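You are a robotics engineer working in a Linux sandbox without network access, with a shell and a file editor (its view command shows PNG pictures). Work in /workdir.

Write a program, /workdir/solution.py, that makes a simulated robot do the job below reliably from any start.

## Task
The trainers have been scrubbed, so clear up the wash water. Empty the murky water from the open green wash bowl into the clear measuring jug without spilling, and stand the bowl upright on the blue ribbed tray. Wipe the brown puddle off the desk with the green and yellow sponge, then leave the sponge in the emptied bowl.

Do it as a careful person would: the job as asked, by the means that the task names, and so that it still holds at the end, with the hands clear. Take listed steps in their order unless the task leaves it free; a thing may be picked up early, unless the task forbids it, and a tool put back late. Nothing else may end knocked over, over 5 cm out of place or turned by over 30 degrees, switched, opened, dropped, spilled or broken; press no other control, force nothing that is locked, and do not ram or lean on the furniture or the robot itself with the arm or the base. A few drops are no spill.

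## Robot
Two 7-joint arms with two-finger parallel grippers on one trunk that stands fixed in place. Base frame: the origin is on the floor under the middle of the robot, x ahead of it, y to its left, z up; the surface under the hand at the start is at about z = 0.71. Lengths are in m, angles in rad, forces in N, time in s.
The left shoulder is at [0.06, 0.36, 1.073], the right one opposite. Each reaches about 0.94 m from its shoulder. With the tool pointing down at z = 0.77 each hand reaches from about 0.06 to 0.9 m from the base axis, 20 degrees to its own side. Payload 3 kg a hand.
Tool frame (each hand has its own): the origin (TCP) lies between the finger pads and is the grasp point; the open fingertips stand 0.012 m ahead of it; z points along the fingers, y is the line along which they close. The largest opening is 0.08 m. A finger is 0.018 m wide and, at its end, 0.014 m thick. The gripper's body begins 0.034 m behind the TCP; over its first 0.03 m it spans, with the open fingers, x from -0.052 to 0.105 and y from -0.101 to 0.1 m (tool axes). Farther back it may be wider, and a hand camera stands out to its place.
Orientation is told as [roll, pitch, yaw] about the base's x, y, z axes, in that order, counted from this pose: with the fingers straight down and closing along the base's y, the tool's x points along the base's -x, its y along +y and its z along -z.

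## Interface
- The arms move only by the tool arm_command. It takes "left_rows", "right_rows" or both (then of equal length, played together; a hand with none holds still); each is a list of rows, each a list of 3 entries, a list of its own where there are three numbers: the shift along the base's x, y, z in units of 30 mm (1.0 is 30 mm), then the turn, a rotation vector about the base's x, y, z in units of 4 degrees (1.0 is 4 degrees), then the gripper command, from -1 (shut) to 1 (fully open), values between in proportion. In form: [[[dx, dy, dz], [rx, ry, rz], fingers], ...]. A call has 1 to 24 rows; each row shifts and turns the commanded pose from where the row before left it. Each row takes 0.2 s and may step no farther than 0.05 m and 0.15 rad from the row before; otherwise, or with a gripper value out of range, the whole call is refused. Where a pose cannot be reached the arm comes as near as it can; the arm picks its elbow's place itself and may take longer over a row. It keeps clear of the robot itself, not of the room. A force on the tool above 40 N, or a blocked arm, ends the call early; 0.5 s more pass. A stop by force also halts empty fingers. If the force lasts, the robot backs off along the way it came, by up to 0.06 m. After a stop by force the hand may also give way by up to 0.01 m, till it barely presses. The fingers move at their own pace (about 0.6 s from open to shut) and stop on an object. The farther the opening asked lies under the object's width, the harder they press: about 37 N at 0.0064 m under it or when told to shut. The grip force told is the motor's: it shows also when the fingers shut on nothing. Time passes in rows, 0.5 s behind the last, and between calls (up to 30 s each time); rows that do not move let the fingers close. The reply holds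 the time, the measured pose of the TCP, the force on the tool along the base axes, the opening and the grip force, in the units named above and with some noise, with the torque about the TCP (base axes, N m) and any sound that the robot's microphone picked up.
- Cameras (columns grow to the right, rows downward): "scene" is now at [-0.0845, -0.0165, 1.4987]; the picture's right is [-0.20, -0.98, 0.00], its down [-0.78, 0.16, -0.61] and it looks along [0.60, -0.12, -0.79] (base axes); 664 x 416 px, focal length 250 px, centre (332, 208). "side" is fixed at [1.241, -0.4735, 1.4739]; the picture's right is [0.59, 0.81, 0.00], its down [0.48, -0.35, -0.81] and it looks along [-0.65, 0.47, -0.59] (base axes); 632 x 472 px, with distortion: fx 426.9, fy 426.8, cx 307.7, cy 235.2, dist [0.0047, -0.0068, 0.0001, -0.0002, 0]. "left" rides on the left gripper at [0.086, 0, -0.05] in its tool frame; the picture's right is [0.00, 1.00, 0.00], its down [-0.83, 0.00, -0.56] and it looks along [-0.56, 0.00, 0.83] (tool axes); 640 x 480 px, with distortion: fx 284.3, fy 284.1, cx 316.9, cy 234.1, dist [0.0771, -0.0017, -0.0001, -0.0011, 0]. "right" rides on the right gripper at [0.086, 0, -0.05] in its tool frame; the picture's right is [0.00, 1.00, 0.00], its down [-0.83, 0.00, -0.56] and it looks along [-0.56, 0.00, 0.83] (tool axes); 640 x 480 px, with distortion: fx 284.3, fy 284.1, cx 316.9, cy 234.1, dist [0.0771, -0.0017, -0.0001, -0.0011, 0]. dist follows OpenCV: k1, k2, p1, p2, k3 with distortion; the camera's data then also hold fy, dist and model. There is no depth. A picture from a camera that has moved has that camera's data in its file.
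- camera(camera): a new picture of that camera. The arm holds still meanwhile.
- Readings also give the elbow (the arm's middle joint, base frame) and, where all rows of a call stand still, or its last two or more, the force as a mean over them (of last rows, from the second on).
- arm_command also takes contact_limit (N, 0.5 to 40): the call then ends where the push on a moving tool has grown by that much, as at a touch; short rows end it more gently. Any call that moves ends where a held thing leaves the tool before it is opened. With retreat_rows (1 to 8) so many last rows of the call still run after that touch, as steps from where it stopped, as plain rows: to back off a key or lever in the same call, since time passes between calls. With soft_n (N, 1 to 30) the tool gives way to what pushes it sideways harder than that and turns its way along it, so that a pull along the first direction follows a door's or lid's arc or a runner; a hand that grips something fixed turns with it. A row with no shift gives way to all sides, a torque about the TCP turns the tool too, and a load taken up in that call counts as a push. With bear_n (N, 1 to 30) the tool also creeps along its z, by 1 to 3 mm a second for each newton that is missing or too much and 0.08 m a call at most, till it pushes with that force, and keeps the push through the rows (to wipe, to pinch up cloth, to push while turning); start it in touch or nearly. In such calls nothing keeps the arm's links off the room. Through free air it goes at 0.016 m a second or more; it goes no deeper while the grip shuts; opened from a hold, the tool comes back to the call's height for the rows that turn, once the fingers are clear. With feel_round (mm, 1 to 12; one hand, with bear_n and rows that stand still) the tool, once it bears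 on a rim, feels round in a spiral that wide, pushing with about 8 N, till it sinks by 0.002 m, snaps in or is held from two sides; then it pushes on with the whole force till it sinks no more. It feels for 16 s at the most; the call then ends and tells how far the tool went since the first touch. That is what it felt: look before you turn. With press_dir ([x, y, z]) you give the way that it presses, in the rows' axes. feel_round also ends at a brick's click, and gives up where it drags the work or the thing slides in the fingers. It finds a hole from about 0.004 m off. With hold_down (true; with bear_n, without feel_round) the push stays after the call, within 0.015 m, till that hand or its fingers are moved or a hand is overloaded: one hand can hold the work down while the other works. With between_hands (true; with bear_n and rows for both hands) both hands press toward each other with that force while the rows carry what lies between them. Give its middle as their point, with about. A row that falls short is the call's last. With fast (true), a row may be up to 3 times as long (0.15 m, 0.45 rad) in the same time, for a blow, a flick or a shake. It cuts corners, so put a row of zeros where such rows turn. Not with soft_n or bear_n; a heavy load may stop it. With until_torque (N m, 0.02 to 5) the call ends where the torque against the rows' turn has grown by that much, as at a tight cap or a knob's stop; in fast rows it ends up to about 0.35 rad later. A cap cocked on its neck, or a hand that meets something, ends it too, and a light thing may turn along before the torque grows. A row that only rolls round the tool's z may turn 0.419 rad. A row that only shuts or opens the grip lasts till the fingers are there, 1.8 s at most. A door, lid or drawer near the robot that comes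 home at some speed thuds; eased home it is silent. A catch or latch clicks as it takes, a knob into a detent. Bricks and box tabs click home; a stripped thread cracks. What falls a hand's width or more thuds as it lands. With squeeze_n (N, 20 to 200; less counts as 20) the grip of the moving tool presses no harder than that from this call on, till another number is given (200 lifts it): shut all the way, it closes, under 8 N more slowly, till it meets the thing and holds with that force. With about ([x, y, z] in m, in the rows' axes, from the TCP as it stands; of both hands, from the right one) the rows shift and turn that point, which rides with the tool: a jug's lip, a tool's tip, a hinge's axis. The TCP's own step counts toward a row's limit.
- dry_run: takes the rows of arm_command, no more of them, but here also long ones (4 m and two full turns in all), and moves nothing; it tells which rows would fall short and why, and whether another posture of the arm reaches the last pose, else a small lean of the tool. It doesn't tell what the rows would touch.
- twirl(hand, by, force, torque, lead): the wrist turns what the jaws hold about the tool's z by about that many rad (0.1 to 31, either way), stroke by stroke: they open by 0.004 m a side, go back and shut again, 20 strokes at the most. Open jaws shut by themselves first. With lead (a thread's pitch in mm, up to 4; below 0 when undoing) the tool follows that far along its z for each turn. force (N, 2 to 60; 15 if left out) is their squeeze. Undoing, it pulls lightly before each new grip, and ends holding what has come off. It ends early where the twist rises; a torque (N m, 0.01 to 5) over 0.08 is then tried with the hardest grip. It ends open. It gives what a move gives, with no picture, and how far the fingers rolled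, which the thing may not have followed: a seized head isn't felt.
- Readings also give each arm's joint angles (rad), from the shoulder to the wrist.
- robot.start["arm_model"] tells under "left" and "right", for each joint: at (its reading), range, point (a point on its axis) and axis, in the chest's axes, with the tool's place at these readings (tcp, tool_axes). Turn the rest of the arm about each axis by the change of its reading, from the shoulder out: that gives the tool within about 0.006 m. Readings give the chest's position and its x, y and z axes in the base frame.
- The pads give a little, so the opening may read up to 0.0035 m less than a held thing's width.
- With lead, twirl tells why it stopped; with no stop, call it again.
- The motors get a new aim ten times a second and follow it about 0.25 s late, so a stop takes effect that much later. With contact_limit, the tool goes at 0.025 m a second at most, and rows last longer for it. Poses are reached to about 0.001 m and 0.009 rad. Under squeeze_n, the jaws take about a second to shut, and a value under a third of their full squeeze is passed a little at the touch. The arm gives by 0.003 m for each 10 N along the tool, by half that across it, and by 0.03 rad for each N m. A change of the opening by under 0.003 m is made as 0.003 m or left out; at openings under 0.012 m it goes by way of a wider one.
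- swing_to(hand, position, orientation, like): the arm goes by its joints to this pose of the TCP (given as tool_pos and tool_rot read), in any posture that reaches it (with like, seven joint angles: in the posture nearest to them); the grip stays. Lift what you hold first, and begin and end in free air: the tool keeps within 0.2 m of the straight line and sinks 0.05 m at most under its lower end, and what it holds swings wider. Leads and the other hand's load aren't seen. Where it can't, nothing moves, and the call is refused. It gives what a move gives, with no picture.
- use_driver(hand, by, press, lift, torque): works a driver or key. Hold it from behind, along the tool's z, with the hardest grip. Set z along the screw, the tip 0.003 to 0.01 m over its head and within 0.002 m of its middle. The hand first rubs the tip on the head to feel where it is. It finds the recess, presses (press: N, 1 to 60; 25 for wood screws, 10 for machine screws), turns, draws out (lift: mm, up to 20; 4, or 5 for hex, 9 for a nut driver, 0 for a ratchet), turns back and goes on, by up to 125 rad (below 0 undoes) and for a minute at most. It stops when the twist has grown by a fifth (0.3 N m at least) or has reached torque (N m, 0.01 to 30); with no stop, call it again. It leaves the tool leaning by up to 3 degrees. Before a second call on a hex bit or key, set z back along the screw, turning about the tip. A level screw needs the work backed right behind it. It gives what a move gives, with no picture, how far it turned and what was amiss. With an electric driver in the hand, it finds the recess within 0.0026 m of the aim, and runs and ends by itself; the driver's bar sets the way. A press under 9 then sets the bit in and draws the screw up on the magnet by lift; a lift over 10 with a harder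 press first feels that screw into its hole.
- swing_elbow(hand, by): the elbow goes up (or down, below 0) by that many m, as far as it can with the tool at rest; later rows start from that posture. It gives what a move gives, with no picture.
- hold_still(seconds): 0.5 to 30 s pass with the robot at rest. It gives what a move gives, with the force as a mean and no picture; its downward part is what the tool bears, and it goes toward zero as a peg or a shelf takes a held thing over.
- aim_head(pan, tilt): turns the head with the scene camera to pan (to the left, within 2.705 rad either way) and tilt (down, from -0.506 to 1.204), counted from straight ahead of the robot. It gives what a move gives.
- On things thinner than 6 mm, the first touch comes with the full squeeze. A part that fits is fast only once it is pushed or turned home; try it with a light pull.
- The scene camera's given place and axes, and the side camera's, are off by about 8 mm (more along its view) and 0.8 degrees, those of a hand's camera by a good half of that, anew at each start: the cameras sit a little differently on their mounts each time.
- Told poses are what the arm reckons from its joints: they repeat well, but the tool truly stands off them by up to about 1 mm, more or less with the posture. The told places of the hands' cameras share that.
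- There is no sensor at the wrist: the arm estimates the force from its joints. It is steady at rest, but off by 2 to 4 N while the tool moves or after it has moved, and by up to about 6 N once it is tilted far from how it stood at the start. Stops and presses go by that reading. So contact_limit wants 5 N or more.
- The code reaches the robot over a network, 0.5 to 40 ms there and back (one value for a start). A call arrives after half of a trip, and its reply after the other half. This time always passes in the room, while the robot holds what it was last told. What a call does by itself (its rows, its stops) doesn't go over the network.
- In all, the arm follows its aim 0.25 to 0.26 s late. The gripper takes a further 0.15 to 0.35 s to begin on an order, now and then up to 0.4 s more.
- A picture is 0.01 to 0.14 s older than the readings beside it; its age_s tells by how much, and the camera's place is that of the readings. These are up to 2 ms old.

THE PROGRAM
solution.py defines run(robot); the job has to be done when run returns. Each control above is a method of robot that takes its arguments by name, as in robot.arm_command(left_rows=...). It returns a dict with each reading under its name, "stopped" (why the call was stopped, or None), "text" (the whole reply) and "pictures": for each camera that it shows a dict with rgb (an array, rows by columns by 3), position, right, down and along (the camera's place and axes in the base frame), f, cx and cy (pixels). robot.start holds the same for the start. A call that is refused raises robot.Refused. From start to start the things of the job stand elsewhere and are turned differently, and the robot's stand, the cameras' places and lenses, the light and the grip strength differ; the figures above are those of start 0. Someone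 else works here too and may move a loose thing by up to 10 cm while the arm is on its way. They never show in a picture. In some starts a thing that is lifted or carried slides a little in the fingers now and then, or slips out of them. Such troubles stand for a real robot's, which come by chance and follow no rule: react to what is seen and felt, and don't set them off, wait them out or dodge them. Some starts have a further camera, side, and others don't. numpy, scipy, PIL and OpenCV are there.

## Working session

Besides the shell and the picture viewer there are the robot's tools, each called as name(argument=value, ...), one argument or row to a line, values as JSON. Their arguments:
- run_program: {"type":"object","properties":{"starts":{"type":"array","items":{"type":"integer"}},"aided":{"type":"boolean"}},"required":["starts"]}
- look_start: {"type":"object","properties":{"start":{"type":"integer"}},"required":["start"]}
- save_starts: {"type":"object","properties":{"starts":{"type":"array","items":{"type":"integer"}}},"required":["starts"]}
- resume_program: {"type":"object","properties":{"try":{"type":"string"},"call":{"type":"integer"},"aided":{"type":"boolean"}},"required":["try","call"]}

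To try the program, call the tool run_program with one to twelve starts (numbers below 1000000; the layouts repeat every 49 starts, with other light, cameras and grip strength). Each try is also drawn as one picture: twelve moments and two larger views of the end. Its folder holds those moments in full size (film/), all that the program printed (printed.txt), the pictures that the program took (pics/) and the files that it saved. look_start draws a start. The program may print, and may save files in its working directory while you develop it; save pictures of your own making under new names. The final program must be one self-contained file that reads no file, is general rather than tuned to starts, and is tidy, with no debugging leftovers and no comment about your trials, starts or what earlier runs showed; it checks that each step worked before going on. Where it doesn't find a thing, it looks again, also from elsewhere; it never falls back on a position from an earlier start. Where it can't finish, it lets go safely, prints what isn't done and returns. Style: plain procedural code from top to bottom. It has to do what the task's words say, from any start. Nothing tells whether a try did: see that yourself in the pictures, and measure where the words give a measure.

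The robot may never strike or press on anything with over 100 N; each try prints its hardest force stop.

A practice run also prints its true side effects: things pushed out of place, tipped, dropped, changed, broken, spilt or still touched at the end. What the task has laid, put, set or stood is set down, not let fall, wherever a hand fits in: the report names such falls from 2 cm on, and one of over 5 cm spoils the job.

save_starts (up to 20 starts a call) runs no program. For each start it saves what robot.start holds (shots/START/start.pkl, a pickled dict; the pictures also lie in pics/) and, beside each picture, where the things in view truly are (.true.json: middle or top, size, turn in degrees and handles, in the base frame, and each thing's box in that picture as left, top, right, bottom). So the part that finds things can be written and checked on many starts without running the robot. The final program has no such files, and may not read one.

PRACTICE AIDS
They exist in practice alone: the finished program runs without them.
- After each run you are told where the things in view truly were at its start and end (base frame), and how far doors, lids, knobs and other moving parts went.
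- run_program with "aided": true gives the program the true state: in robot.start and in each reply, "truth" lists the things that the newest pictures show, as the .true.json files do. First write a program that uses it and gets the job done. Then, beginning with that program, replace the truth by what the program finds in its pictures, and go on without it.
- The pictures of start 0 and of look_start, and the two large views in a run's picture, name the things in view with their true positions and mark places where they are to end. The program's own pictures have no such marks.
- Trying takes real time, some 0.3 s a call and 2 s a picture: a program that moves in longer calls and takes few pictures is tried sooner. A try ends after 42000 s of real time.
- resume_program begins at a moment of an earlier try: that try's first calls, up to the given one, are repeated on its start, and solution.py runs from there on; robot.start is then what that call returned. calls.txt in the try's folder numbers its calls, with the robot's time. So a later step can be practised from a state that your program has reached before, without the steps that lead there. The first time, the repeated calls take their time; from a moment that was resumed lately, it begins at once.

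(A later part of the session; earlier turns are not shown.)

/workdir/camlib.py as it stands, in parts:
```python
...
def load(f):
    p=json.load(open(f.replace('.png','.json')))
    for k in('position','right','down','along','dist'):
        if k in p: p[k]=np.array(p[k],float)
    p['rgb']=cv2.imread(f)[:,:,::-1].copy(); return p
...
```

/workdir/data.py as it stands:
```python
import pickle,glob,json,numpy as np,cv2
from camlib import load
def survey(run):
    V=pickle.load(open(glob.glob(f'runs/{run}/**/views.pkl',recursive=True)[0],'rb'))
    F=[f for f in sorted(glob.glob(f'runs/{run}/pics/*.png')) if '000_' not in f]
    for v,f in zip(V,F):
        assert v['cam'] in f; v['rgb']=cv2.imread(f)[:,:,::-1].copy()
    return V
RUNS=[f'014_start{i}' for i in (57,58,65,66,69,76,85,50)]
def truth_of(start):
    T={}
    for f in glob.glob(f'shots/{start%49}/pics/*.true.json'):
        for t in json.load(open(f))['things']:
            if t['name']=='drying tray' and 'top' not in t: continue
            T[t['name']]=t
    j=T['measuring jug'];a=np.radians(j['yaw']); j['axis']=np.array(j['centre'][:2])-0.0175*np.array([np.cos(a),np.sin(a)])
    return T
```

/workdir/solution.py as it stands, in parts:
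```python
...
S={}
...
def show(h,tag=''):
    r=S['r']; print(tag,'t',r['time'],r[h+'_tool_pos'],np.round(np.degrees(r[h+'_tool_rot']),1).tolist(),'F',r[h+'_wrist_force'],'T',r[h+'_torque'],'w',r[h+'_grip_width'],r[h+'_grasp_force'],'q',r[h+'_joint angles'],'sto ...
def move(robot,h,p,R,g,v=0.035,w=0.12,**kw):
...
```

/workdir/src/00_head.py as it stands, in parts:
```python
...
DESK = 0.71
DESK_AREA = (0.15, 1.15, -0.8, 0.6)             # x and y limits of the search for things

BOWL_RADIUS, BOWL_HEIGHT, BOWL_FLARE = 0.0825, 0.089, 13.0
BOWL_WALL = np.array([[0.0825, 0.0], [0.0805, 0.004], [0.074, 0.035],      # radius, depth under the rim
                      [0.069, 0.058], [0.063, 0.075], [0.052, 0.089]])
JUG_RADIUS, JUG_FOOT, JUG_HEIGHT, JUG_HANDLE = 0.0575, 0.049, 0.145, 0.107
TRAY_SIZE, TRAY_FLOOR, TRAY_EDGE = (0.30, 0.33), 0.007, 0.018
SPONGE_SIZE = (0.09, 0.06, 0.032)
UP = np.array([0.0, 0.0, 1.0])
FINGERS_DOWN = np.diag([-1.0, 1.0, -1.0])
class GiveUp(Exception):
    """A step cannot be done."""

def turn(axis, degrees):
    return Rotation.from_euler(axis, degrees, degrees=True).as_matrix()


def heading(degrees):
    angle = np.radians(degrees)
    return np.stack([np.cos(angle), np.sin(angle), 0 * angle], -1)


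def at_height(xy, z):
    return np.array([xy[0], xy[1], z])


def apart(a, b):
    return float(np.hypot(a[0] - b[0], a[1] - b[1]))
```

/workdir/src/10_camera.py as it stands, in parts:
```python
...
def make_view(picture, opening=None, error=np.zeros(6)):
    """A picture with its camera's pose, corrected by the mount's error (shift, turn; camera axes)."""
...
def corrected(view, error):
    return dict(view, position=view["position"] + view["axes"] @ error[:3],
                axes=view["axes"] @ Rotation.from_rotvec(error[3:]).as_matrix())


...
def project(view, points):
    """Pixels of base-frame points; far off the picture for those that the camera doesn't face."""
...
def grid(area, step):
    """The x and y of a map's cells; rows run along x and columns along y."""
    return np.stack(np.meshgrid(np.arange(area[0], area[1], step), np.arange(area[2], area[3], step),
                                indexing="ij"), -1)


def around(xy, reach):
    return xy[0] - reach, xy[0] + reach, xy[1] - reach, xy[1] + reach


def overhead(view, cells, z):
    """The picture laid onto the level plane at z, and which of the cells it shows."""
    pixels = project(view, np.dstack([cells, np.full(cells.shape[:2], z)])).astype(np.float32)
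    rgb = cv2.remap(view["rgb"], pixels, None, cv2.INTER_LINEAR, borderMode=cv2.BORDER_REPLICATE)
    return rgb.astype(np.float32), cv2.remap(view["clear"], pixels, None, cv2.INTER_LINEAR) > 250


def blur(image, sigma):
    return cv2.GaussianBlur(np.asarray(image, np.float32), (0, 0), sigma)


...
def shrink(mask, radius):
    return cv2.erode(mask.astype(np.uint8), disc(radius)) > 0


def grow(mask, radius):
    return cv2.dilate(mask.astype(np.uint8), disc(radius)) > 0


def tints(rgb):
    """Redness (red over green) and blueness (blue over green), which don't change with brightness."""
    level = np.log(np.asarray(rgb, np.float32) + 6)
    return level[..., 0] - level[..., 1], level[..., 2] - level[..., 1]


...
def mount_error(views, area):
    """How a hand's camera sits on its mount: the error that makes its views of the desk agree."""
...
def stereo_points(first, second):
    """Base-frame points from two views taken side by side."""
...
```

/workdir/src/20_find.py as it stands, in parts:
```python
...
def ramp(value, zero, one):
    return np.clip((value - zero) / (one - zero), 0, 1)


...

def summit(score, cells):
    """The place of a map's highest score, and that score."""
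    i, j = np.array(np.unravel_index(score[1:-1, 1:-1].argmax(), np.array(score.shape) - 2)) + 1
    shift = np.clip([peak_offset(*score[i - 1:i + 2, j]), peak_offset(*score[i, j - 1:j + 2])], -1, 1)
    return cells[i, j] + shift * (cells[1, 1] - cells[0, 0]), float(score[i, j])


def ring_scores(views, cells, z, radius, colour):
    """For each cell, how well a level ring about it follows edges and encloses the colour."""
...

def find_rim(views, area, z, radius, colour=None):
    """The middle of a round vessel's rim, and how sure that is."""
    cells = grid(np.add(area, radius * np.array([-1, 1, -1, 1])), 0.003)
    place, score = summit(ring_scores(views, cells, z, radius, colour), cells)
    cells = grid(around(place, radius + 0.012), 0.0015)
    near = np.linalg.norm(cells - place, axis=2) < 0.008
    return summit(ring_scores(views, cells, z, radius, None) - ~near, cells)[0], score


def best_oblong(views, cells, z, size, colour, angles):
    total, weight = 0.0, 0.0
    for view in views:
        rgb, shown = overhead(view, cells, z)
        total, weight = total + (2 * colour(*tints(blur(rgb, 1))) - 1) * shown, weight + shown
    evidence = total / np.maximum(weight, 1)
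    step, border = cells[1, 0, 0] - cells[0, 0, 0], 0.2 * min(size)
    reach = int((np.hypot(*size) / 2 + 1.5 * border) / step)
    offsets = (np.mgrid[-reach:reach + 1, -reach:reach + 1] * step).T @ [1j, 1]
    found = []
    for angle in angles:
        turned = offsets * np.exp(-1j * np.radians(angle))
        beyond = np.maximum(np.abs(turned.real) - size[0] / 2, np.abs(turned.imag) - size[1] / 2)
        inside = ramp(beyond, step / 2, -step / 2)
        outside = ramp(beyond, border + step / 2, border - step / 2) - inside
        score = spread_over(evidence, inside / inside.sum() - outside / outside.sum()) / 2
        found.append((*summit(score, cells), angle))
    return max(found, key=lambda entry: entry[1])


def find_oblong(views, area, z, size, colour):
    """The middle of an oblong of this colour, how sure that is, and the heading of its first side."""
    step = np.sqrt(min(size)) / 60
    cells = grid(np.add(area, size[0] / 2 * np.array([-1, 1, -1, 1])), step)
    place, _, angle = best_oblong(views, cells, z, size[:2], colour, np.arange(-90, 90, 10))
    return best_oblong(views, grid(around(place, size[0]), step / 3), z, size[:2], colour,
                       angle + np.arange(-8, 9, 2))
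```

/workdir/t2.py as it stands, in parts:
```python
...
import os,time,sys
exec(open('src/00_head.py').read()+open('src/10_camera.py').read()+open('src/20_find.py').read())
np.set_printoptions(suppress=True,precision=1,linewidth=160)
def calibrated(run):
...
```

```bash
cd /workdir
python3 - <<'EOF'
s=open('src/20_find.py').read()
s=s.replace('''def find_rim(views, area, z, radius, colour=None):
    """The middle of a round vessel's rim, and how sure that is."""
    cells = grid(np.add(area, radius * np.array([-1, 1, -1, 1])), 0.003)
    place, score = summit(ring_scores(views, cells, z, radius, colour), cells)
    cells = grid(around(place, radius + 0.012), 0.0015)
    near = np.linalg.norm(cells - place, axis=2) < 0.008
    return summit(ring_scores(views, cells, z, radius, None) - ~near, cells)[0], score


def best_oblong(views, cells, z, size, colour, angles):
    total''','''def find_rim(views, area, z, radius, colour):
    """The middle of a round vessel's rim, and how sure that is."""
    cells = grid(widened(area, radius), 0.003)
    place, score = summit(ring_scores(views, cells, z, radius, colour), cells, area)
    cells = grid(around(place, radius + 0.012), 0.0015)
    return summit(ring_scores(views, cells, z, radius, None), cells, around(place, 0.008))[0], score


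def best_oblong(views, area, step, z, size, colour, angles):
    cells = grid(widened(area, 0.9 * max(size)), step)
    total''')
s=s.replace('''    step, border = cells[1, 0, 0] - cells[0, 0, 0], 0.2 * min(size)
''','''    border = 0.2 * min(size)
''')
s=s.replace("summit(score, cells), angle","summit(score, cells, area), angle")
s=s[:s.index('def find_oblong')]+'''def find_oblong(views, area, z, size, colour):
    """The middle of an oblong of this colour, how sure that is, and the heading of its first side."""
    step = np.sqrt(min(size)) / 60
    place, _, angle = best_oblong(views, area, step, z, size, colour, np.arange(-90, 90, 10))
    return best_oblong(views, around(place, 3 * step), step / 3, z, size, colour, angle + np.arange(-8, 9, 2))


def find(name, views, area):
    """A thing's place and heading, or None where the views don't show it."""
    if name == "bowl":
        place, score = find_rim(views, area, DESK + BOWL_HEIGHT, BOWL_RADIUS - 0.001, bowl_colour)
        return {"at": place, "score": score} if score > 0.3 else None
    if name == "jug":
        place, score = find_rim(views, area, DESK + JUG_HEIGHT, JUG_RADIUS, jug_colour)
        return {"at": place, "score": score} if score > 0.25 else None
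    if name == "tray":
        place, score, angle = find_oblong(views, area, DESK + TRAY_EDGE - 0.004, TRAY_SIZE, tray_colour)
    else:
        place, score, angle = find_oblong(views, area, DESK + SPONGE_SIZE[2], SPONGE_SIZE[:2], sponge_colour)
    return {"at": place, "score": score, "heading": angle} if score > 0.45 else None


def brown_patches(views, area):
    """The desk's cells that most views show under brown liquid: one array of places for each patch."""
    cells, brown, seen = grid(area, 0.0015), 0, 0
    for view in views:
        rgb, shown = overhead(view, cells, DESK)
        redness, blueness = tints(blur(rgb, 1.0))
        brown, seen = brown + (shown & (redness > 0.3) & (blueness < -0.38)), seen + shown
    labels, count = ndimage.label(grow(shrink(brown > 0.5 * seen, 1), 1))
    return sorted((cells[labels == label] for label in range(1, count + 1)), key=len, reverse=True)

'''
s=s.replace('''def summit(score, cells):
    """The place of a map's highest score, and that score."""
    i, j = np.array(np.unravel_index(score[1:-1, 1:-1].argmax(), np.array(score.shape) - 2)) + 1
''','''def summit(score, cells, area):
    """The place of a map's highest score within the area, and that score."""
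    within = ((cells >= area[::2]) & (cells <= area[1::2])).all(2)
    i, j = np.unravel_index(np.where(within, score, -np.inf).argmax(), score.shape)
''')
open('src/20_find.py','w').write(s)
s=open('src/10_camera.py').read()
s=s.replace('''def overhead(view''','''def widened(area, by):
    return area[0] - by, area[1] + by, area[2] - by, area[3] + by


def overhead(view''')
open('src/10_camera.py','w').write(s)
s=open('src/00_head.py').read()
s=s.replace("DESK_AREA = (0.15, 1.15, -0.8, 0.6) ","DESK_AREA = (0.22, 1.08, -0.7, 0.55)")
s=s.replace('''def turn(axis, degrees):
    return Rotation.from_euler(axis, degrees, degrees=True).as_matrix()
''','''def turn(axis, degrees):
    return Rotation.from_euler(axis, degrees, degrees=True).as_matrix()


def pose(position, rotation=np.eye(3)):
    """A pose as a 4 by 4 matrix; stacks of positions and rotations give a stack."""
    matrix = np.zeros(np.shape(position)[:-1] + (4, 4))
    matrix[..., :3, :3], matrix[..., :3, 3], matrix[..., 3, 3] = rotation, position, 1
    return matrix


def placed(frame, points):
    return points @ np.swapaxes(frame[..., :3, :3], -1, -2) + frame[..., None, :3, 3]


def step_between(start, end):
    """The shift and the rotation vector that lead from one pose to another."""
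    rotation = end[..., :3, :3] @ np.swapaxes(start[..., :3, :3], -1, -2)
    return end[..., :3, 3] - start[..., :3, 3], Rotation.from_matrix(rotation).as_rotvec()


def between(start, end, share):
    shift, twist = step_between(start, end)
    return pose(start[..., :3, 3] + share * shift, Rotation.from_rotvec(share * twist).as_matrix() @ start[..., :3, :3])
''')
open('src/00_head.py','w').write(s)
EOF
cat > src/30_plan.py <<'EOF'

# ---------------------------------------------------------------- planning

def box_points(low, high, spacing=0.018):
    """Points all over the faces of a box."""
    sides = [np.linspace(a, b, int(np.ceil((b - a) / spacing)) + 1) for a, b in zip(low, high)]
    points = np.stack(np.meshgrid(*sides), -1).reshape(-1, 3)
    return points[(np.isclose(points, low) | np.isclose(points, high)).any(1)]


def round_points(rings, count=28):
    """Points on level rings about the z axis, each given as (radius, z)."""
    return np.concatenate([radius * heading(np.arange(count) * 360 / count) + z * UP for radius, z in rings])


HAND_POINTS = np.concatenate([
    box_points((-0.03, -0.1, -0.1), (0.03, 0.1, -0.034), 0.025),               # body
    box_points((0.05, -0.028, -0.085), (0.105, 0.028, -0.034), 0.028),         # camera
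    box_points((-0.052, -0.02, -0.1), (-0.05, 0.02, -0.045), 0.04),
    [[x, y, z] for x in (-0.009, 0.009) for y in (-0.052, 0.052) for z in (0.012, -0.012)],
    round_points([(0.05, -0.125), (0.06, -0.16), (0.06, -0.2), (0.055, -0.25)], 10)])
BOWL_POINTS = round_points([(radius, -depth) for radius, depth in BOWL_WALL[[0, 2, 4, 5]]], 20)
NO_POINTS = np.zeros((0, 3))
LINK_RADIUS = 0.07
ROOM_CORNER, ROOM_CELL, ROOM_SHAPE = np.array([0.1, -0.9, DESK]), 0.01, (120, 180, 80)


def arm_shape(job, hand, joints):
    """For rows of joint angles: the tool's pose, and a point on each joint's axis and that axis."""
    model, chest = job["robot"].start["arm_model"][hand], np.array(job["now"]["chest position"])
    moved, points, axes = pose(np.zeros((len(joints), 3))), [], []
    for k in range(7):
        points.append(moved[:, :3, :3] @ (chest + model["point"][k]) + moved[:, :3, 3])
        axes.append(moved[:, :3, :3] @ np.array(model["axis"][k]))
        rotation = Rotation.from_rotvec(axes[k] * (joints[:, k:k + 1] - model["at"][k])).as_matrix()
        moved = pose(points[k] - np.einsum("nij,nj->ni", rotation, points[k]), rotation) @ moved
    tool = moved @ pose(chest + model["tcp"], np.transpose(model["tool_axes"]))
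    return tool, np.stack(points, 1), np.stack(axes, 1)


def reach(job, hand, joints, goals):
    """The least turns of the joints that bring the tool to the goals; whether they do; the forearm's line."""
    for remaining in (2, 1, 0):
        tool, points, axes = arm_shape(job, hand, joints)
        miss = np.concatenate(step_between(tool, goals), 1)
        if remaining:
            effect = np.concatenate([np.cross(axes, tool[:, None, :3, 3] - points), axes], 2)
            weights = np.linalg.solve(np.swapaxes(effect, 1, 2) @ effect + 1e-4 * np.eye(6), miss[..., None])
            joints = joints + (effect @ weights)[..., 0]
    forearm = np.stack([points[:, 3] + share * (points[:, 4] - points[:, 3]) for share in np.linspace(0, 1, 6)], 1)
    return joints, np.abs(miss).max(1) < 0.003, forearm


def solid_points(points):
    """Thins stereo points to one a cell, leaving out the desk and stray points."""
    cells, counts = np.unique(np.round((points - ROOM_CORNER) / ROOM_CELL), axis=0, return_counts=True)
    points = cells * ROOM_CELL + ROOM_CORNER
    return points[(counts >= 4) & (points[:, 2] > DESK + 0.025)]


def distance_field(points):
    free = np.ones(ROOM_SHAPE, bool)
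    cells = np.round((points - ROOM_CORNER) / ROOM_CELL).astype(int)
    free[tuple(cells[((cells >= 0) & (cells < ROOM_SHAPE)).all(1)].T)] = False
    return ndimage.distance_transform_edt(free).astype(np.float32) * ROOM_CELL


def distances(field, points):
    cells = np.moveaxis((points - ROOM_CORNER) / ROOM_CELL, -1, 0)
    return ndimage.map_coordinates(field, cells, order=1, mode="nearest")


def way_from_here(job, hand):
    return [{"poses": [tool_pose(job, hand)], "joints": np.array(job["now"][hand + "_joint angles"]), "cost": 0.0}]


def extend(job, hand, field, ways, options, load=NO_POINTS, keep=60):
    """Carries each way on by each option, a (cost, poses) that options(last pose) lists; keeps the best."""
    pairs = [(way, *option) for way in ways for option in options(way["poses"][-1])]
    if not pairs:
        return []
    keys = np.array([[way["poses"][-1], *poses] for way, _, poses in pairs])
    joints = np.array([way["joints"] for way, _, _ in pairs])
    costs = np.array([way["cost"] + cost for way, cost, _ in pairs])
    limits = np.array(job["robot"].start["arm_model"][hand]["range"])
    limits[3, 0] = 0.55                                                        # the elbow is straight there
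    body = np.concatenate([HAND_POINTS, load])
    for leg in range(keys.shape[1] - 1):
        shift, twist = step_between(keys[:, leg], keys[:, leg + 1])
        count = int(max(np.linalg.norm(shift, axis=1).max() / 0.04, np.linalg.norm(twist, axis=1).max() / 0.25)) + 1
        for share in np.arange(1, count + 1) / count:
            alive = np.flatnonzero(np.isfinite(costs))
            if not len(alive):
                return []
            goals = between(keys[alive, leg], keys[alive, leg + 1], share)
            turned, reached, forearm = reach(job, hand, joints[alive], goals)
            points = placed(goals, body)
            room = np.minimum(distances(field, points).min(1), distances(field, forearm).min(1) - LINK_RADIUS)
            room = np.minimum(room, points[..., 0].min(1) - 0.15)
            play = np.minimum(turned - limits[:, 0], limits[:, 1] - turned).min(1)
            costs[alive] += np.linalg.norm(turned - joints[alive], axis=1)
            costs[alive] += (12 * ramp(room, 0.045, 0.0) ** 3 + 6 * ramp(play, 0.45, 0.0) ** 2) / np.sqrt(count)
            costs[alive[~reached | (room < 0.007) | (play < 0.1)]] = np.inf
            joints[alive] = turned
    return [{"poses": pairs[k][0]["poses"] + list(pairs[k][2]), "joints": joints[k], "cost": costs[k]}
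            for k in np.argsort(costs)[:keep] if np.isfinite(costs[k])]

EOF
cat > src/40_move.py <<'EOF'

# ---------------------------------------------------------------- moving and looking

BRISK, CAREFUL, STEADY = (0.04, 0.13), (0.025, 0.1), (0.016, 0.06)            # a row's longest shift and turn
OPEN, SHUT = 0.08, 0.0


def tool_pose(job, hand):
    rotation = Rotation.from_euler("xyz", job["now"][hand + "_tool_rot"]).as_matrix()
    return pose(job["now"][hand + "_tool_pos"], rotation @ FINGERS_DOWN)


def hand_at(position, yaw=0.0, pitch=0.0):
    return pose(position, turn("z", yaw) @ turn("y", pitch) @ FINGERS_DOWN)


def raised(frame, by):
    return pose(by * UP) @ frame


def rows_through(job, hand, poses):
    poses = np.array([tool_pose(job, hand), *poses])
    shifts, twists = step_between(poses[:-1], poses[1:])
    return [[(shift / 0.03).tolist(), (np.degrees(twist) / 4).tolist(), job["opening"][hand] / 0.04 - 1]
            for shift, twist in zip(shifts, twists)]


def play(job, hand, poses, **options):
    """One row for each pose; tells why the call was stopped, if it was."""
    job["now"] = job["robot"].arm_command(**{hand + "_rows": rows_through(job, hand, poses)}, **options)
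    return job["now"]["stopped"]


def glide(job, hand, goal, pace=BRISK, **options):
    """Goes straight to a pose, setting off and stopping softly; tells why it was stopped, if it was."""
    start = tool_pose(job, hand)
    shift, twist = step_between(start, goal)
    rows = np.pi / 2 * max(np.linalg.norm(shift) / pace[0], np.linalg.norm(twist) / pace[1])
    calls = int(rows / 24) + 1
    shares = 0.5 - 0.5 * np.cos(np.linspace(0, np.pi, max(int(rows / calls), 2) + 2)[1:])
    for call in range(calls):
        stopped = play(job, hand, [between(start, goal, (call + share) / calls) for share in shares], **options)
        if stopped:
            return stopped
    return None


def go(job, hand, goals, pace=BRISK):
    """Goes through free air from pose to pose, and makes sure of arriving."""
    for goal in goals:
        stopped = glide(job, hand, goal, pace)
        shift, twist = step_between(tool_pose(job, hand), goal)
        if stopped or np.linalg.norm(shift) > 0.015 or np.linalg.norm(twist) > 0.08:
            raise GiveUp(f"the {hand} hand did not get to its place ({stopped or 'out of reach'})")


def set_fingers(job, hand, opening):
    job["opening"][hand] = opening
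    play(job, hand, [tool_pose(job, hand)] * 5)


def look(job, camera):
    picture = job["robot"].camera(camera=camera)["pictures"][camera]
    return make_view(picture, job["now"].get(camera + "_grip_width"), job["mount"][camera])

EOF
cat > src/50_survey.py <<'EOF'

# ---------------------------------------------------------------- getting to know the desk

SIDE = {"left": 1, "right": -1}
THING_TOPS = {"bowl": BOWL_HEIGHT, "jug": JUG_HEIGHT, "tray": TRAY_EDGE - 0.004, "sponge": SPONGE_SIZE[2]}


def viewpoint(hand, x, y, z, yaw=0, pitch=0):
    """A pose of the left hand, or its mirror image for the right."""
    return hand_at([x, SIDE[hand] * y, z], SIDE[hand] * yaw, pitch)


def park(job, hand):
    go(job, hand, [viewpoint(hand, 0.42, 0.42, 1.15, -45)])


def views_from(job, hand, viewpoints):
    views = []
    for place in viewpoints:
        go(job, hand, [viewpoint(hand, *place)])
        views.append(look(job, hand))
    return views


def stereo_views(job, hand):
    """Two pairs of views from high over the desk's near side: one far out, one steeply down."""
    return views_from(job, hand, [(0.55, 0.32, 1.17, 0, -15), (0.55, 0.26, 1.17, 0, -15),
                                  (0.5, 0.26, 1.13, 0, 12), (0.5, 0.32, 1.13, 0, 12)])


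def note_clutter(job, hand, views):
    """Keeps what stands about as points, without the bowl and the sponge."""
    points = solid_points(np.concatenate([stereo_points(*views[:2]), stereo_points(*views[2:4])]))
    for name, radius, height in (("bowl", BOWL_RADIUS + 0.015, BOWL_HEIGHT + 0.03), ("sponge", 0.062, 0.055)):
        own = (np.linalg.norm(points[:, :2] - job[name]["at"], axis=1) < radius) & (points[:, 2] < DESK + height)
        points = points[~own]
    job["clutter"][hand], job["jug when scanned"] = points, job["jug"]["at"]


def obstacles(job, hand, more=NO_POINTS):
    """How far each place is from the clutter, the jug and the other hand."""
    handle_known = apart(job["jug"]["at"], job["jug when scanned"]) < 0.01
    radii = np.arange(0.01, 0.065 if handle_known else JUG_HANDLE + 0.01, 0.01)
    jug = round_points([(radius, z) for radius in radii for z in np.arange(0.02, JUG_HEIGHT + 0.006, 0.01)], 60)
    other = placed(tool_pose(job, "left" if hand == "right" else "right"), HAND_POINTS)
    return distance_field(np.concatenate([job["clutter"][hand], jug + at_height(job["jug"]["at"], DESK), other, more]))


def head_error(view, job):
    """How the head's camera sits on its mount: the error that puts the things where the hands saw them."""
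    sightings = [(name, find(name, [view], around(job[name]["at"], 0.06))) for name in THING_TOPS]
    sightings = [(name, found) for name, found in sightings if found]
    if len(sightings) < 3:
        raise GiveUp("the head's camera doesn't show what the hands saw")
    pixels = project(view, [at_height(found["at"], DESK + THING_TOPS[name]) for name, found in sightings])
    points = [at_height(job[name]["at"], DESK + THING_TOPS[name]) for name, _ in sightings]
    spread = np.repeat([0.008, 0.012], 3)

    def misfit(scaled):
        gaps = (project(corrected(view, scaled * spread), points) - pixels).ravel() / 0.5
        return np.concatenate([np.sign(gaps) * np.sqrt(4 * np.log1p(gaps ** 2 / 4)), scaled])

    start = least_squares(lambda scaled: np.concatenate(
        [(project(corrected(view, scaled * spread), points) - pixels).ravel() / 4, scaled]), np.zeros(6)).x
    return least_squares(misfit, start).x * spread


def survey(job):
    job["now"] = job["robot"].aim_head(pan=0.0, tilt=0.88)
    park(job, "right")
    views = {}
    for hand in SIDE:
        views[hand] = stereo_views(job, hand) + views_from(
            job, hand, [(0.55, 0.18, 1.0), (0.6, 0.22, 1.0, -90), (0.65, 0.18, 1.04, -170)])
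        park(job, hand)
        job["mount"][hand] = mount_error(views[hand][1:2] + views[hand][4:], (0.3, 0.95, -0.5, 0.4))
        views[hand] = [corrected(view, job["mount"][hand]) for view in views[hand]]
    for name in THING_TOPS:
        job[name] = find(name, views["left"][1:] + views["right"][1:], DESK_AREA)
        if not job[name]:
            raise GiveUp(f"the {name} is not to be seen")
    for hand in SIDE:
        note_clutter(job, hand, views[hand])
    job["mount"]["scene"] = head_error(look(job, "scene"), job)


def has_moved(job, name, views, tolerance=0.008):
    """Looks for a thing about its last place, and notes the new one if it is elsewhere."""
    found = find(name, views, around(job[name]["at"], 0.14))
    if not found:
        raise GiveUp(f"the {name} is not to be seen")
    moved = apart(found["at"], job[name]["at"]) > tolerance
    if moved:
        job[name] = found
    return moved

EOF
cat > src/60_bowl.py <<'EOF'

# ---------------------------------------------------------------- the bowl
# The bowl's frame lies in the middle of its rim; its x points to the pouring lip, opposite the fingers.

GRIP_DEPTH, RIM_OPENING = 0.024, 0.048
POUR_TILTS = np.linspace(22, 96, 25)[1:]


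def rim_grip(side):
    """The tool's pose in the bowl's frame: fingers along the wall, the camera to one side or the other."""
    rotation = turn("y", -BOWL_FLARE) @ turn("z", 90 * side) @ FINGERS_DOWN
    return pose([0.002 - BOWL_RADIUS, 0, 0] + GRIP_DEPTH * rotation[:, 2], rotation)


def bowl_in_hand(grip):
    return placed(np.linalg.inv(grip), BOWL_POINTS)


def pouring_pose(job, direction, tilt):
    """The bowl with its lip just past the jug's middle and all of it a little above the jug's rim."""
    rotation, angle = turn("z", direction) @ turn("y", tilt), np.radians(tilt)
    under_lip = np.max(BOWL_WALL[:, 1] * np.cos(angle) - (BOWL_RADIUS - BOWL_WALL[:, 0]) * np.sin(angle))
    lip = at_height(job["jug"]["at"], DESK + JUG_HEIGHT + 0.012 + under_lip)
    lip += np.interp(tilt, [45, 75], [0.016, 0.0]) * heading(direction)
    return pose(lip - BOWL_RADIUS * rotation[:, 0], rotation)


def direction_of(bowl):
    return np.degrees(np.arctan2(bowl[1, 0], bowl[0, 0]))


def ways_to_pour(job, field, ways, grip):
    """Adds a pose beside the jug that leaves it in the head's sight, and the pour from there."""
    sight = np.degrees(np.arctan2(job["jug"]["at"][1], job["jug"]["at"][0] + 0.08))

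    def beside_jug(_):
        return [(3 * ramp(abs(off), 80, 40) + 3 * ramp(abs(off), 60, 40),
                 [pose(0.02 * UP - 0.05 * heading(sight + off)) @ pouring_pose(job, sight + off, 0) @ grip])
                for off in range(-160, 181, 20)]

    def tipping(tool):
        direction = direction_of(tool @ np.linalg.inv(grip))
        return [(0, [pouring_pose(job, direction, tilt) @ grip for tilt in (0, 50, 102)])]

    ways = extend(job, "left", field, ways, beside_jug, bowl_in_hand(grip), keep=300)
    return extend(job, "left", field, ways, tipping)


def ways_to_lift(job, field, ways, grip):
    """Adds the lift to the height of the pour, with a step aside if something hangs over the bowl."""
    top = JUG_HEIGHT + 0.032

    def lifts(tool):
        asides = [(size * heading(angle), low) for size in (0.06, 0.12) for angle in (110, 180, 250) for low in (0.03, 0.11)]
        return [(0, [raised(tool, 0.03), pose(aside + low * UP) @ tool, pose(aside + top * UP) @ tool])
                for aside, low in [(np.zeros(3), 0.11)] + asides]

    return extend(job, "left", field, ways, lifts, bowl_in_hand(grip))


def plan_grip(job):
    """The best grip on the rim from which the bowl can also be lifted and poured out."""
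    field, best = obstacles(job, "left"), []
    rim = at_height(job["bowl"]["at"], DESK + BOWL_HEIGHT)
    for grip in (rim_grip(1), rim_grip(-1)):
        holds = [pose(rim, turn("z", direction)) @ grip for direction in range(-120, 121, 12)]
        ways = extend(job, "left", field, way_from_here(job, "left"),
                      lambda _: [(0, [hold @ pose(-0.17 * UP), hold @ pose(-0.08 * UP), hold]) for hold in holds])
        ways = ways_to_pour(job, field, ways_to_lift(job, field, ways, grip), grip)
        best += [dict(way, grip=grip) for way in ways[:1]]
    if not best:
        raise GiveUp("there is no room to take the bowl to the jug")
    return min(best, key=lambda way: way["cost"])


def take_bowl(job):
    for attempt in range(5):
        way = plan_grip(job)
        job["opening"]["left"] = RIM_OPENING
        go(job, "left", way["poses"][1:3])
        seen = find("bowl", [look(job, "left")], around(job["bowl"]["at"], 0.14))
        head = look(job, "scene")
        if seen and apart(seen["at"], job["bowl"]["at"]) < 0.012:
            hold = pose(at_height(seen["at"] - job["bowl"]["at"], 0)) @ way["poses"][3]
            job["bowl"] = seen
            go(job, "left", [hold @ pose(-0.045 * UP)], CAREFUL)
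            if not glide(job, "left", hold, CAREFUL, contact_limit=5):
                look(job, "left")
                set_fingers(job, "left", SHUT)
                look(job, "left")
                job["grip"] = way["grip"]
                go(job, "left", way["poses"][4:5], STEADY)
                job["now"] = job["robot"].hold_still(seconds=0.6)
                look(job, "left")
                go(job, "left", way["poses"][5:7], STEADY)
                return
        go(job, "left", [way["poses"][1]], CAREFUL)
        job["opening"]["left"] = OPEN
        views = stereo_views(job, "left")
        for name in ("bowl", "jug"):
            has_moved(job, name, views)
        note_clutter(job, "left", views)
        park(job, "left")
    raise GiveUp("the bowl could not be taken")


def pour(job):
    grip = job["grip"]
    for attempt in range(4):
        ways = ways_to_pour(job, obstacles(job, "left"), way_from_here(job, "left"), grip)
        if not ways:
            raise GiveUp("the jug is out of reach")
        beside = ways[0]["poses"][1]
        go(job, "left", [beside], STEADY)
        look(job, "left")
        if not has_moved(job, "jug", [look(job, "scene")]):
            break
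    direction = direction_of(beside @ np.linalg.inv(grip))
    go(job, "left", [pouring_pose(job, direction, 0) @ grip], STEADY)
    for tilts in (np.linspace(0, 22, 11)[1:], POUR_TILTS, np.linspace(96, 102, 4)[1:]):
        play(job, "left", [pouring_pose(job, direction, tilt) @ grip for tilt in tilts])
    job["now"] = job["robot"].hold_still(seconds=2.0)
    play(job, "left", [pouring_pose(job, direction, tilt) @ grip for tilt in np.linspace(102, 0, 25)[1:]])
    go(job, "left", [beside], CAREFUL)
    look(job, "left")


def stand_bowl(job):
    grip = job["grip"]
    for attempt in range(4):
        rim = at_height(job["tray"]["at"], DESK + TRAY_FLOOR + BOWL_HEIGHT)

        def spots(tool):
            shifts = [(0, np.zeros(3))] + [(1.5, 0.04 * heading(angle)) for angle in range(0, 360, 90)]
            stands = [(cost, pose(rim + shift, turn("z", direction)) @ grip)
                      for cost, shift in shifts for direction in range(0, 360, 20)]
            return [(cost, [raised(stand, tool[2, 3] - stand[2, 3]), raised(stand, 0.04), stand]) for cost, stand in stands]

        ways = extend(job, "left", obstacles(job, "left"), way_from_here(job, "left"), spots, bowl_in_hand(grip))
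        if not ways:
            raise GiveUp("the tray is out of reach")
        above, low, stand = ways[0]["poses"][1:]
        go(job, "left", [above, low], CAREFUL)
        look(job, "left")
        if not has_moved(job, "tray", [look(job, "scene")], 0.02):
            break
        go(job, "left", [above], CAREFUL)
    glide(job, "left", raised(stand, -0.012), CAREFUL, contact_limit=5)
    job["bowl"] = {"at": (tool_pose(job, "left") @ np.linalg.inv(grip))[:2, 3]}
    set_fingers(job, "left", RIM_OPENING)
    go(job, "left", [tool_pose(job, "left") @ pose(-0.08 * UP)], CAREFUL)
    look(job, "left")
    go(job, "left", [raised(tool_pose(job, "left"), 0.15)])
    job["opening"]["left"] = OPEN
    park(job, "left")

EOF
cat > src/70_sponge.py <<'EOF'

# ---------------------------------------------------------------- the sponge

SPONGE_GRIP, SPONGE_SQUEEZED = 0.028, 0.045                # the TCP's height over the sponge's foot; the opening
SPONGE_POINTS = box_points((-0.045, -0.03, -0.004), (0.045, 0.03, SPONGE_GRIP))


def standing_bowl(job):
    return round_points([(radius, TRAY_FLOOR + BOWL_HEIGHT - depth) for radius, depth in BOWL_WALL], 50) \
        + at_height(job["bowl"]["at"], DESK)


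def take_sponge(job):
    for attempt in range(5):
        job["opening"]["right"] = OPEN
        views = stereo_views(job, "right")
        has_moved(job, "sponge", views, 0.0)
        note_clutter(job, "right", views)
        if "puddle" not in job:
            job["puddle"] = brown_patches(views, DESK_AREA)[0]
        park(job, "right")
        sponge = job["sponge"]
        holds = [(40 * abs(off), hand_at(at_height(sponge["at"], DESK + SPONGE_GRIP) + off * heading(sponge["heading"]),
                                         sponge["heading"] + flip)) for flip in (0, 180) for off in (0, -0.015, 0.015)]
        ways = extend(job, "right", obstacles(job, "right", standing_bowl(job)), way_from_here(job, "right"),
                      lambda _: [(cost, [raised(hold, 0.2), raised(hold, 0.09), hold]) for cost, hold in holds])
        if not ways:
            raise GiveUp("there is no room to take the sponge")
        high, above, hold = ways[0]["poses"][1:]
        go(job, "right", [high, above])
        seen = find("sponge", [look(job, "right")], around(sponge["at"], 0.14))
        if seen and apart(seen["at"], sponge["at"]) < 0.012:
            hold = pose(at_height(seen["at"] - sponge["at"], 0)) @ hold
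            go(job, "right", [raised(hold, 0.035)], CAREFUL)
            if not glide(job, "right", hold, CAREFUL, contact_limit=6):
                look(job, "right")
                set_fingers(job, "right", SPONGE_SQUEEZED)
                go(job, "right", [raised(hold, 0.2)], CAREFUL)
                look(job, "right")
                return
        go(job, "right", [high], CAREFUL)
    raise GiveUp("the sponge could not be taken")


def strokes(patch, yaw, margin):
    """Poses that take the sponge to and fro over a patch and a margin round it, from its middle on."""
    rotation = turn("z", yaw)[:2, :2]
    low, high = (patch @ rotation).min(0), (patch @ rotation).max(0)
    middle = (low + high) / 2
    along, across = np.maximum((high - low) / 2 + margin - [0.043, 0.025], [0.005, 0.02])
    track = [(0, 0), (0, across), (0, -across), (along, -across), (along, across), (0, across), (0, -across),
             (-along, -across), (-along, across), (0, across), (0, 0)]
    return [hand_at(at_height(rotation @ (middle + spot), DESK + SPONGE_GRIP), yaw) for spot in track]


def tray_edge(job):
    half = np.array(TRAY_SIZE) / 2
    points = box_points((*-half, 0.0), (*half, TRAY_EDGE), 0.008)
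    return placed(pose(at_height(job["tray"]["at"], DESK), turn("z", job["tray"]["heading"])), points)


def wipe(job):
    patch = job["puddle"]
    for attempt in range(3):
        field, edge = obstacles(job, "right", standing_bowl(job)), distance_field(tray_edge(job))

        def sweeps(tool):
            options = []
            for yaw in range(-90, 181, 15):
                for cost, margin in ((0, 0.018), (4, 0.009)):
                    track = strokes(patch, yaw, margin)
                    nearest = distances(edge, placed(np.array(track), SPONGE_POINTS)).min()
                    options.append((cost + 8 * ramp(nearest, 0.015, 0.0), [raised(track[0], 0.2), *track]))
            return options

        ways = extend(job, "right", field, way_from_here(job, "right"), sweeps, SPONGE_POINTS)
        if not ways:
            raise GiveUp("there is no room to wipe")
        above, *track = ways[0]["poses"][1:]
        go(job, "right", [above, raised(track[0], 0.015)], CAREFUL)
        glide(job, "right", raised(track[0], -0.012), CAREFUL, contact_limit=5)
        path = [between(a, b, share) for a, b in zip(track, track[1:])
                for share in np.linspace(0, 1, int(apart(a[:2, 3], b[:2, 3]) / 0.01) + 2)[1:]]
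        for first in range(0, len(path), 24):
            level = tool_pose(job, "right")[2, 3]
            play(job, "right", [raised(step, level - step[2, 3]) for step in path[first:first + 24]], bear_n=6)
        go(job, "right", [above], CAREFUL)
        back = above @ pose([0.13, 0, 0])
        go(job, "right", [raised(back, 0.03)], CAREFUL)
        view = look(job, "right")
        left = brown_patches([view], around(job["puddle"].mean(0), 0.1))
        if not left:
            return
        patch = np.concatenate(left)
    raise GiveUp("some of the puddle is left")


def leave_sponge(job):
    has_moved(job, "bowl", [look(job, "scene")], 0.015)
    rim = DESK + TRAY_FLOOR + BOWL_HEIGHT
    lowest = [hand_at(at_height(job["bowl"]["at"], rim - 0.034), yaw) for yaw in range(-90, 181, 15)]
    ways = extend(job, "right", obstacles(job, "right"), way_from_here(job, "right"),
                  lambda _: [(0, [raised(low, 0.17), raised(low, 0.1), low]) for low in lowest])
    if not ways:
        raise GiveUp("the bowl is out of the right hand's reach")
    high, above, low = ways[0]["poses"][1:]
    go(job, "right", [high, above], CAREFUL)
    look(job, "right")
    go(job, "right", [raised(low, 0.015)], CAREFUL)
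    glide(job, "right", raised(low, -0.003), CAREFUL, contact_limit=5)
    set_fingers(job, "right", 0.072)
    go(job, "right", [high], CAREFUL)
    look(job, "right")
    park(job, "right")

EOF
cat > src/90_run.py <<'EOF'

def run(robot):
    job = {"robot": robot, "now": robot.start, "opening": {"left": OPEN, "right": OPEN}, "clutter": {},
           "mount": {camera: np.zeros(6) for camera in ("scene", "left", "right")}}
    try:
        survey(job)
        take_bowl(job)
        pour(job)
        stand_bowl(job)
        take_sponge(job)
        wipe(job)
        leave_sponge(job)
    except (GiveUp, robot.Refused) as trouble:
        print("Not done:", trouble)
EOF
cat > dev.py <<'EOF'


# ======== development hooks
import pickle as _pk, time as _tm
_LOG=[]; _VIEWS=[]; _JOB={}
def _log(*a): _LOG.append(' '.join(str(x) for x in a))
def _wrap(name,after):
    f=globals()[name]
    def g(*a,**k):
        t=_tm.time(); r=f(*a,**k); after(r,_tm.time()-t,*a,**k); return r
    globals()[name]=g
np.set_printoptions(suppress=True,precision=4,linewidth=200)
def _look(job,camera):
    rep=job['robot'].camera(camera=camera); p=rep['pictures'][camera]
    v=make_view(p,job['now'].get(camera+'_grip_width'),job['mount'][camera])
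    import sys; who=sys._getframe(1).f_code.co_name
    _VIEWS.append({'cam':camera,'who':who,'pic':{k:x for k,x in p.items() if k!='rgb'},'mount':job['mount'][camera].copy(),'truth':rep.get('truth'),'now':{k:x for k,x in job['now'].items() if k not in('pictures','truth','text','arm_model')},'grip':job.get('grip')})
    T={t['name']:t for t in rep.get('truth') or []}
    _log('LOOK',len(_VIEWS)-1,camera,who,job['now']['time'],*[f"| {n[-4:]} {T[n].get('centre',T[n].get('top'))} {T[n].get('tilt','')} {T[n].get('yaw','')}" for n in('wash bowl','measuring jug','drying tray','sponge') if n in T])
    return v
look=_look
def _p(r,t,job,hand,poses,**o):
    n=job['now']; _log('  play',hand,len(poses),o or '','t',n['time'],n[hand+'_tool_pos'],np.round(np.degrees(n[hand+'_tool_rot'])).tolist(),'F',n[hand+'_wrist_force'],'T',n[hand+'_torque'],'w',n[hand+'_grip_width'],n[hand+'_grasp_force'],'q',np.round(n[hand+'_joint angles'],2).tolist(),r or '',n.get('sound') or '')
_wrap('play',_p)
_wrap('find',lambda r,t,name,views,area:_log(' find',name,len(views),r))
_wrap('extend',lambda r,t,job,hand,*a,**k:_log(' extend',len(r),'%.1fs'%t,*([round(r[0]['cost'],2),np.round(r[0]['joints'],2)] if r else [])))
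_wrap('brown_patches',lambda r,t,*a:_log(' brown',[(len(p),p.mean(0).round(3).tolist()) for p in r[:4]]))
for _n in('survey','take_bowl','pour','stand_bowl','take_sponge','wipe','leave_sponge'):
    def _mk(n):
        f=globals()[n]
        def g(job,*a,**k):
            _JOB['job']=job; _log('==',n,job['now']['time']); return f(job,*a,**k)
        globals()[n]=g
    _mk(_n)
_run=run
def run(robot):
    try: _run(robot)
    finally:
        open('log.txt','w').write('\n'.join(_LOG)+'\n')
        j=_JOB['job']
        _pk.dump({'views':_VIEWS,'job':{k:v for k,v in j.items() if k not in('robot','now')},'arm_model':robot.start.get('arm_model')},open('dev.pkl','wb'))
EOF
cat > build.sh <<'EOF'
#!/bin/bash
cd /workdir; cat src/*.py > solution.py; [ "$1" = dev ] && cat dev.py >> solution.py; python3 -c "import solution" && wc -l solution.py
EOF
chmod +x build.sh; ./build.sh dev
cat > t4.py <<'EOF'
from t2 import calibrated,RUNS,truth_of,pickle,time
import types,cv2
exec(''.join(open(f).read() for f in sorted(__import__('glob').glob('src/*.py'))))
np.set_printoptions(suppress=True,precision=2,linewidth=160)
for run in RUNS:
    st=int(run.split('start')[1]); H,L,R=calibrated(run); S=pickle.load(open(f'shots/{st%49}/start.pkl','rb'))
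    job={'robot':types.SimpleNamespace(start=S),'now':dict(S),'clutter':{}}
    for n in THING_TOPS: job[n]=find(n,L+R,DESK_AREA)
    e=head_error(H[0],job); h=corrected(H[0],e)
    print(run,'head',e[:3]*1000,np.degrees(e[3:]),[((find(n,[h],around(job[n]['at'],.14))['at']-job[n]['at'])*1000).round(1).tolist() for n in THING_TOPS])
    note_clutter(job,'left',L[:2]+L[:2])
    for hand in SIDE:
        q=np.array([S[hand+'_joint angles']]); a=tool_pose(job,hand); b=viewpoint(hand,.42,.42,1.15,-45)
        for s in np.linspace(0,1,10): q,ok,_=reach(job,hand,q,between(a,b,s)[None])
        job['now'][hand+'_joint angles']=q[0]; job['now'][hand+'_tool_pos']=b[:3,3]; job['now'][hand+'_tool_rot']=Rotation.from_matrix(b[:3,:3]@FINGERS_DOWN).as_euler('xyz')
    t=time.time()
    try:
        w=plan_grip(job); g=np.linalg.inv(w['grip'])
        print('   cost %.1f'%w['cost'],'side',np.sign(g[1,3]),'grip dir %.0f'%direction_of(w['poses'][3]@g),'aside',w['poses'][5][:3,3]-w['poses'][3][:3,3],'pour dir %.0f'%direction_of(w['poses'][7]@g),w['joints'],'%.1fs'%(time.time()-t))
    except GiveUp as e: print('   ',e)
EOF
python3 t4.py
```

```text
950 solution.py
014_start57 head [ 0.61 -1.82 -5.15] [ 0.47  0.13 -0.08] [[-1.5, 5.3], [1.1, 6.5], [1.6, 0.5], [-1.3, -0.4]]
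   cost 19.7 side 1.0 grip dir -72 aside [0.   0.   0.11] pour dir -81 [ 0.79  0.97 -0.48  1.2  -0.9   1.94 -2.6 ] 0.3s
014_start58 head [ -0.77   9.32 -12.33] [-0.55  0.02 -0.54] [[-1.3, -2.9], [-4.4, -1.3], [1.9, -1.2], [-2.1, 0.4]]
   cost 7.6 side -1.0 grip dir -72 aside [0.   0.   0.11] pour dir -114 [ 1.1   0.86 -0.49  1.4  -1.07  1.65  0.58] 1.5s
014_start65 head [ 0.18 -5.83 10.01] [ 0.76 -0.09  0.12] [[0.1, 2.1], [-2.6, -0.2], [2.6, 0.2], [-1.9, -2.6]]
   cost 10.8 side 1.0 grip dir -24 aside [-0.04  0.11  0.11] pour dir -85 [ 0.67  1.05 -0.23  0.97 -1.08  2.06 -2.64] 0.8s
014_start66 head [-2.99 -5.42 11.98] [0.47 0.35 0.47] [[2.4, 2.2], [-2.2, 1.1], [1.7, -1.0], [-3.2, -1.4]]
   cost 7.2 side -1.0 grip dir -72 aside [-0.04  0.11  0.11] pour dir -114 [ 1.15  0.72 -0.42  1.59 -1.09  1.71  0.68] 1.7s
014_start69 head [4.93 5.73 3.96] [ 0.23  0.33 -0.77] [[1.1, 0.9], [0.3, 1.3], [2.2, -0.9], [-2.5, 0.1]]
   cost 9.6 side -1.0 grip dir -72 aside [-0.04  0.11  0.11] pour dir -100 [ 0.91  0.63 -0.45  1.75 -1.13  1.65  0.73] 1.0s
014_start76 head [-6.86  6.14 -4.27] [-0.07 -0.06  0.1 ] [[0.5, 1.1], [-1.3, -0.9], [1.8, -0.5], [-1.4, 0.4]]
   cost 7.6 side -1.0 grip dir -108 aside [0.   0.   0.11] pour dir -117 [ 1.19  1.04 -0.69  1.2  -0.9   1.56  0.45] 1.6s
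014_start85 head [ 4.51 -2.31  5.29] [ 0.11 -0.47  0.53] [[-2.2, -4.3], [-1.5, 3.4], [2.6, -0.5], [-0.4, 0.2]]
   cost 13.2 side -1.0 grip dir -36 aside [0.   0.   0.11] pour dir -118 [-0.63 -0.41  1.74  2.51 -0.82  1.6   0.89] 1.6s
014_start50 head [-0.16 -2.52 -1.02] [-0.01  0.88  0.61] [[2.3, 1.2], [-2.0, -1.0], [1.6, -0.4], [-2.0, -0.2]]
   cost 7.7 side -1.0 grip dir -72 aside [-0.04  0.11  0.11] pour dir -104 [ 0.74  0.51 -0.01  1.85 -1.2   1.88  0.85] 1.5s
```

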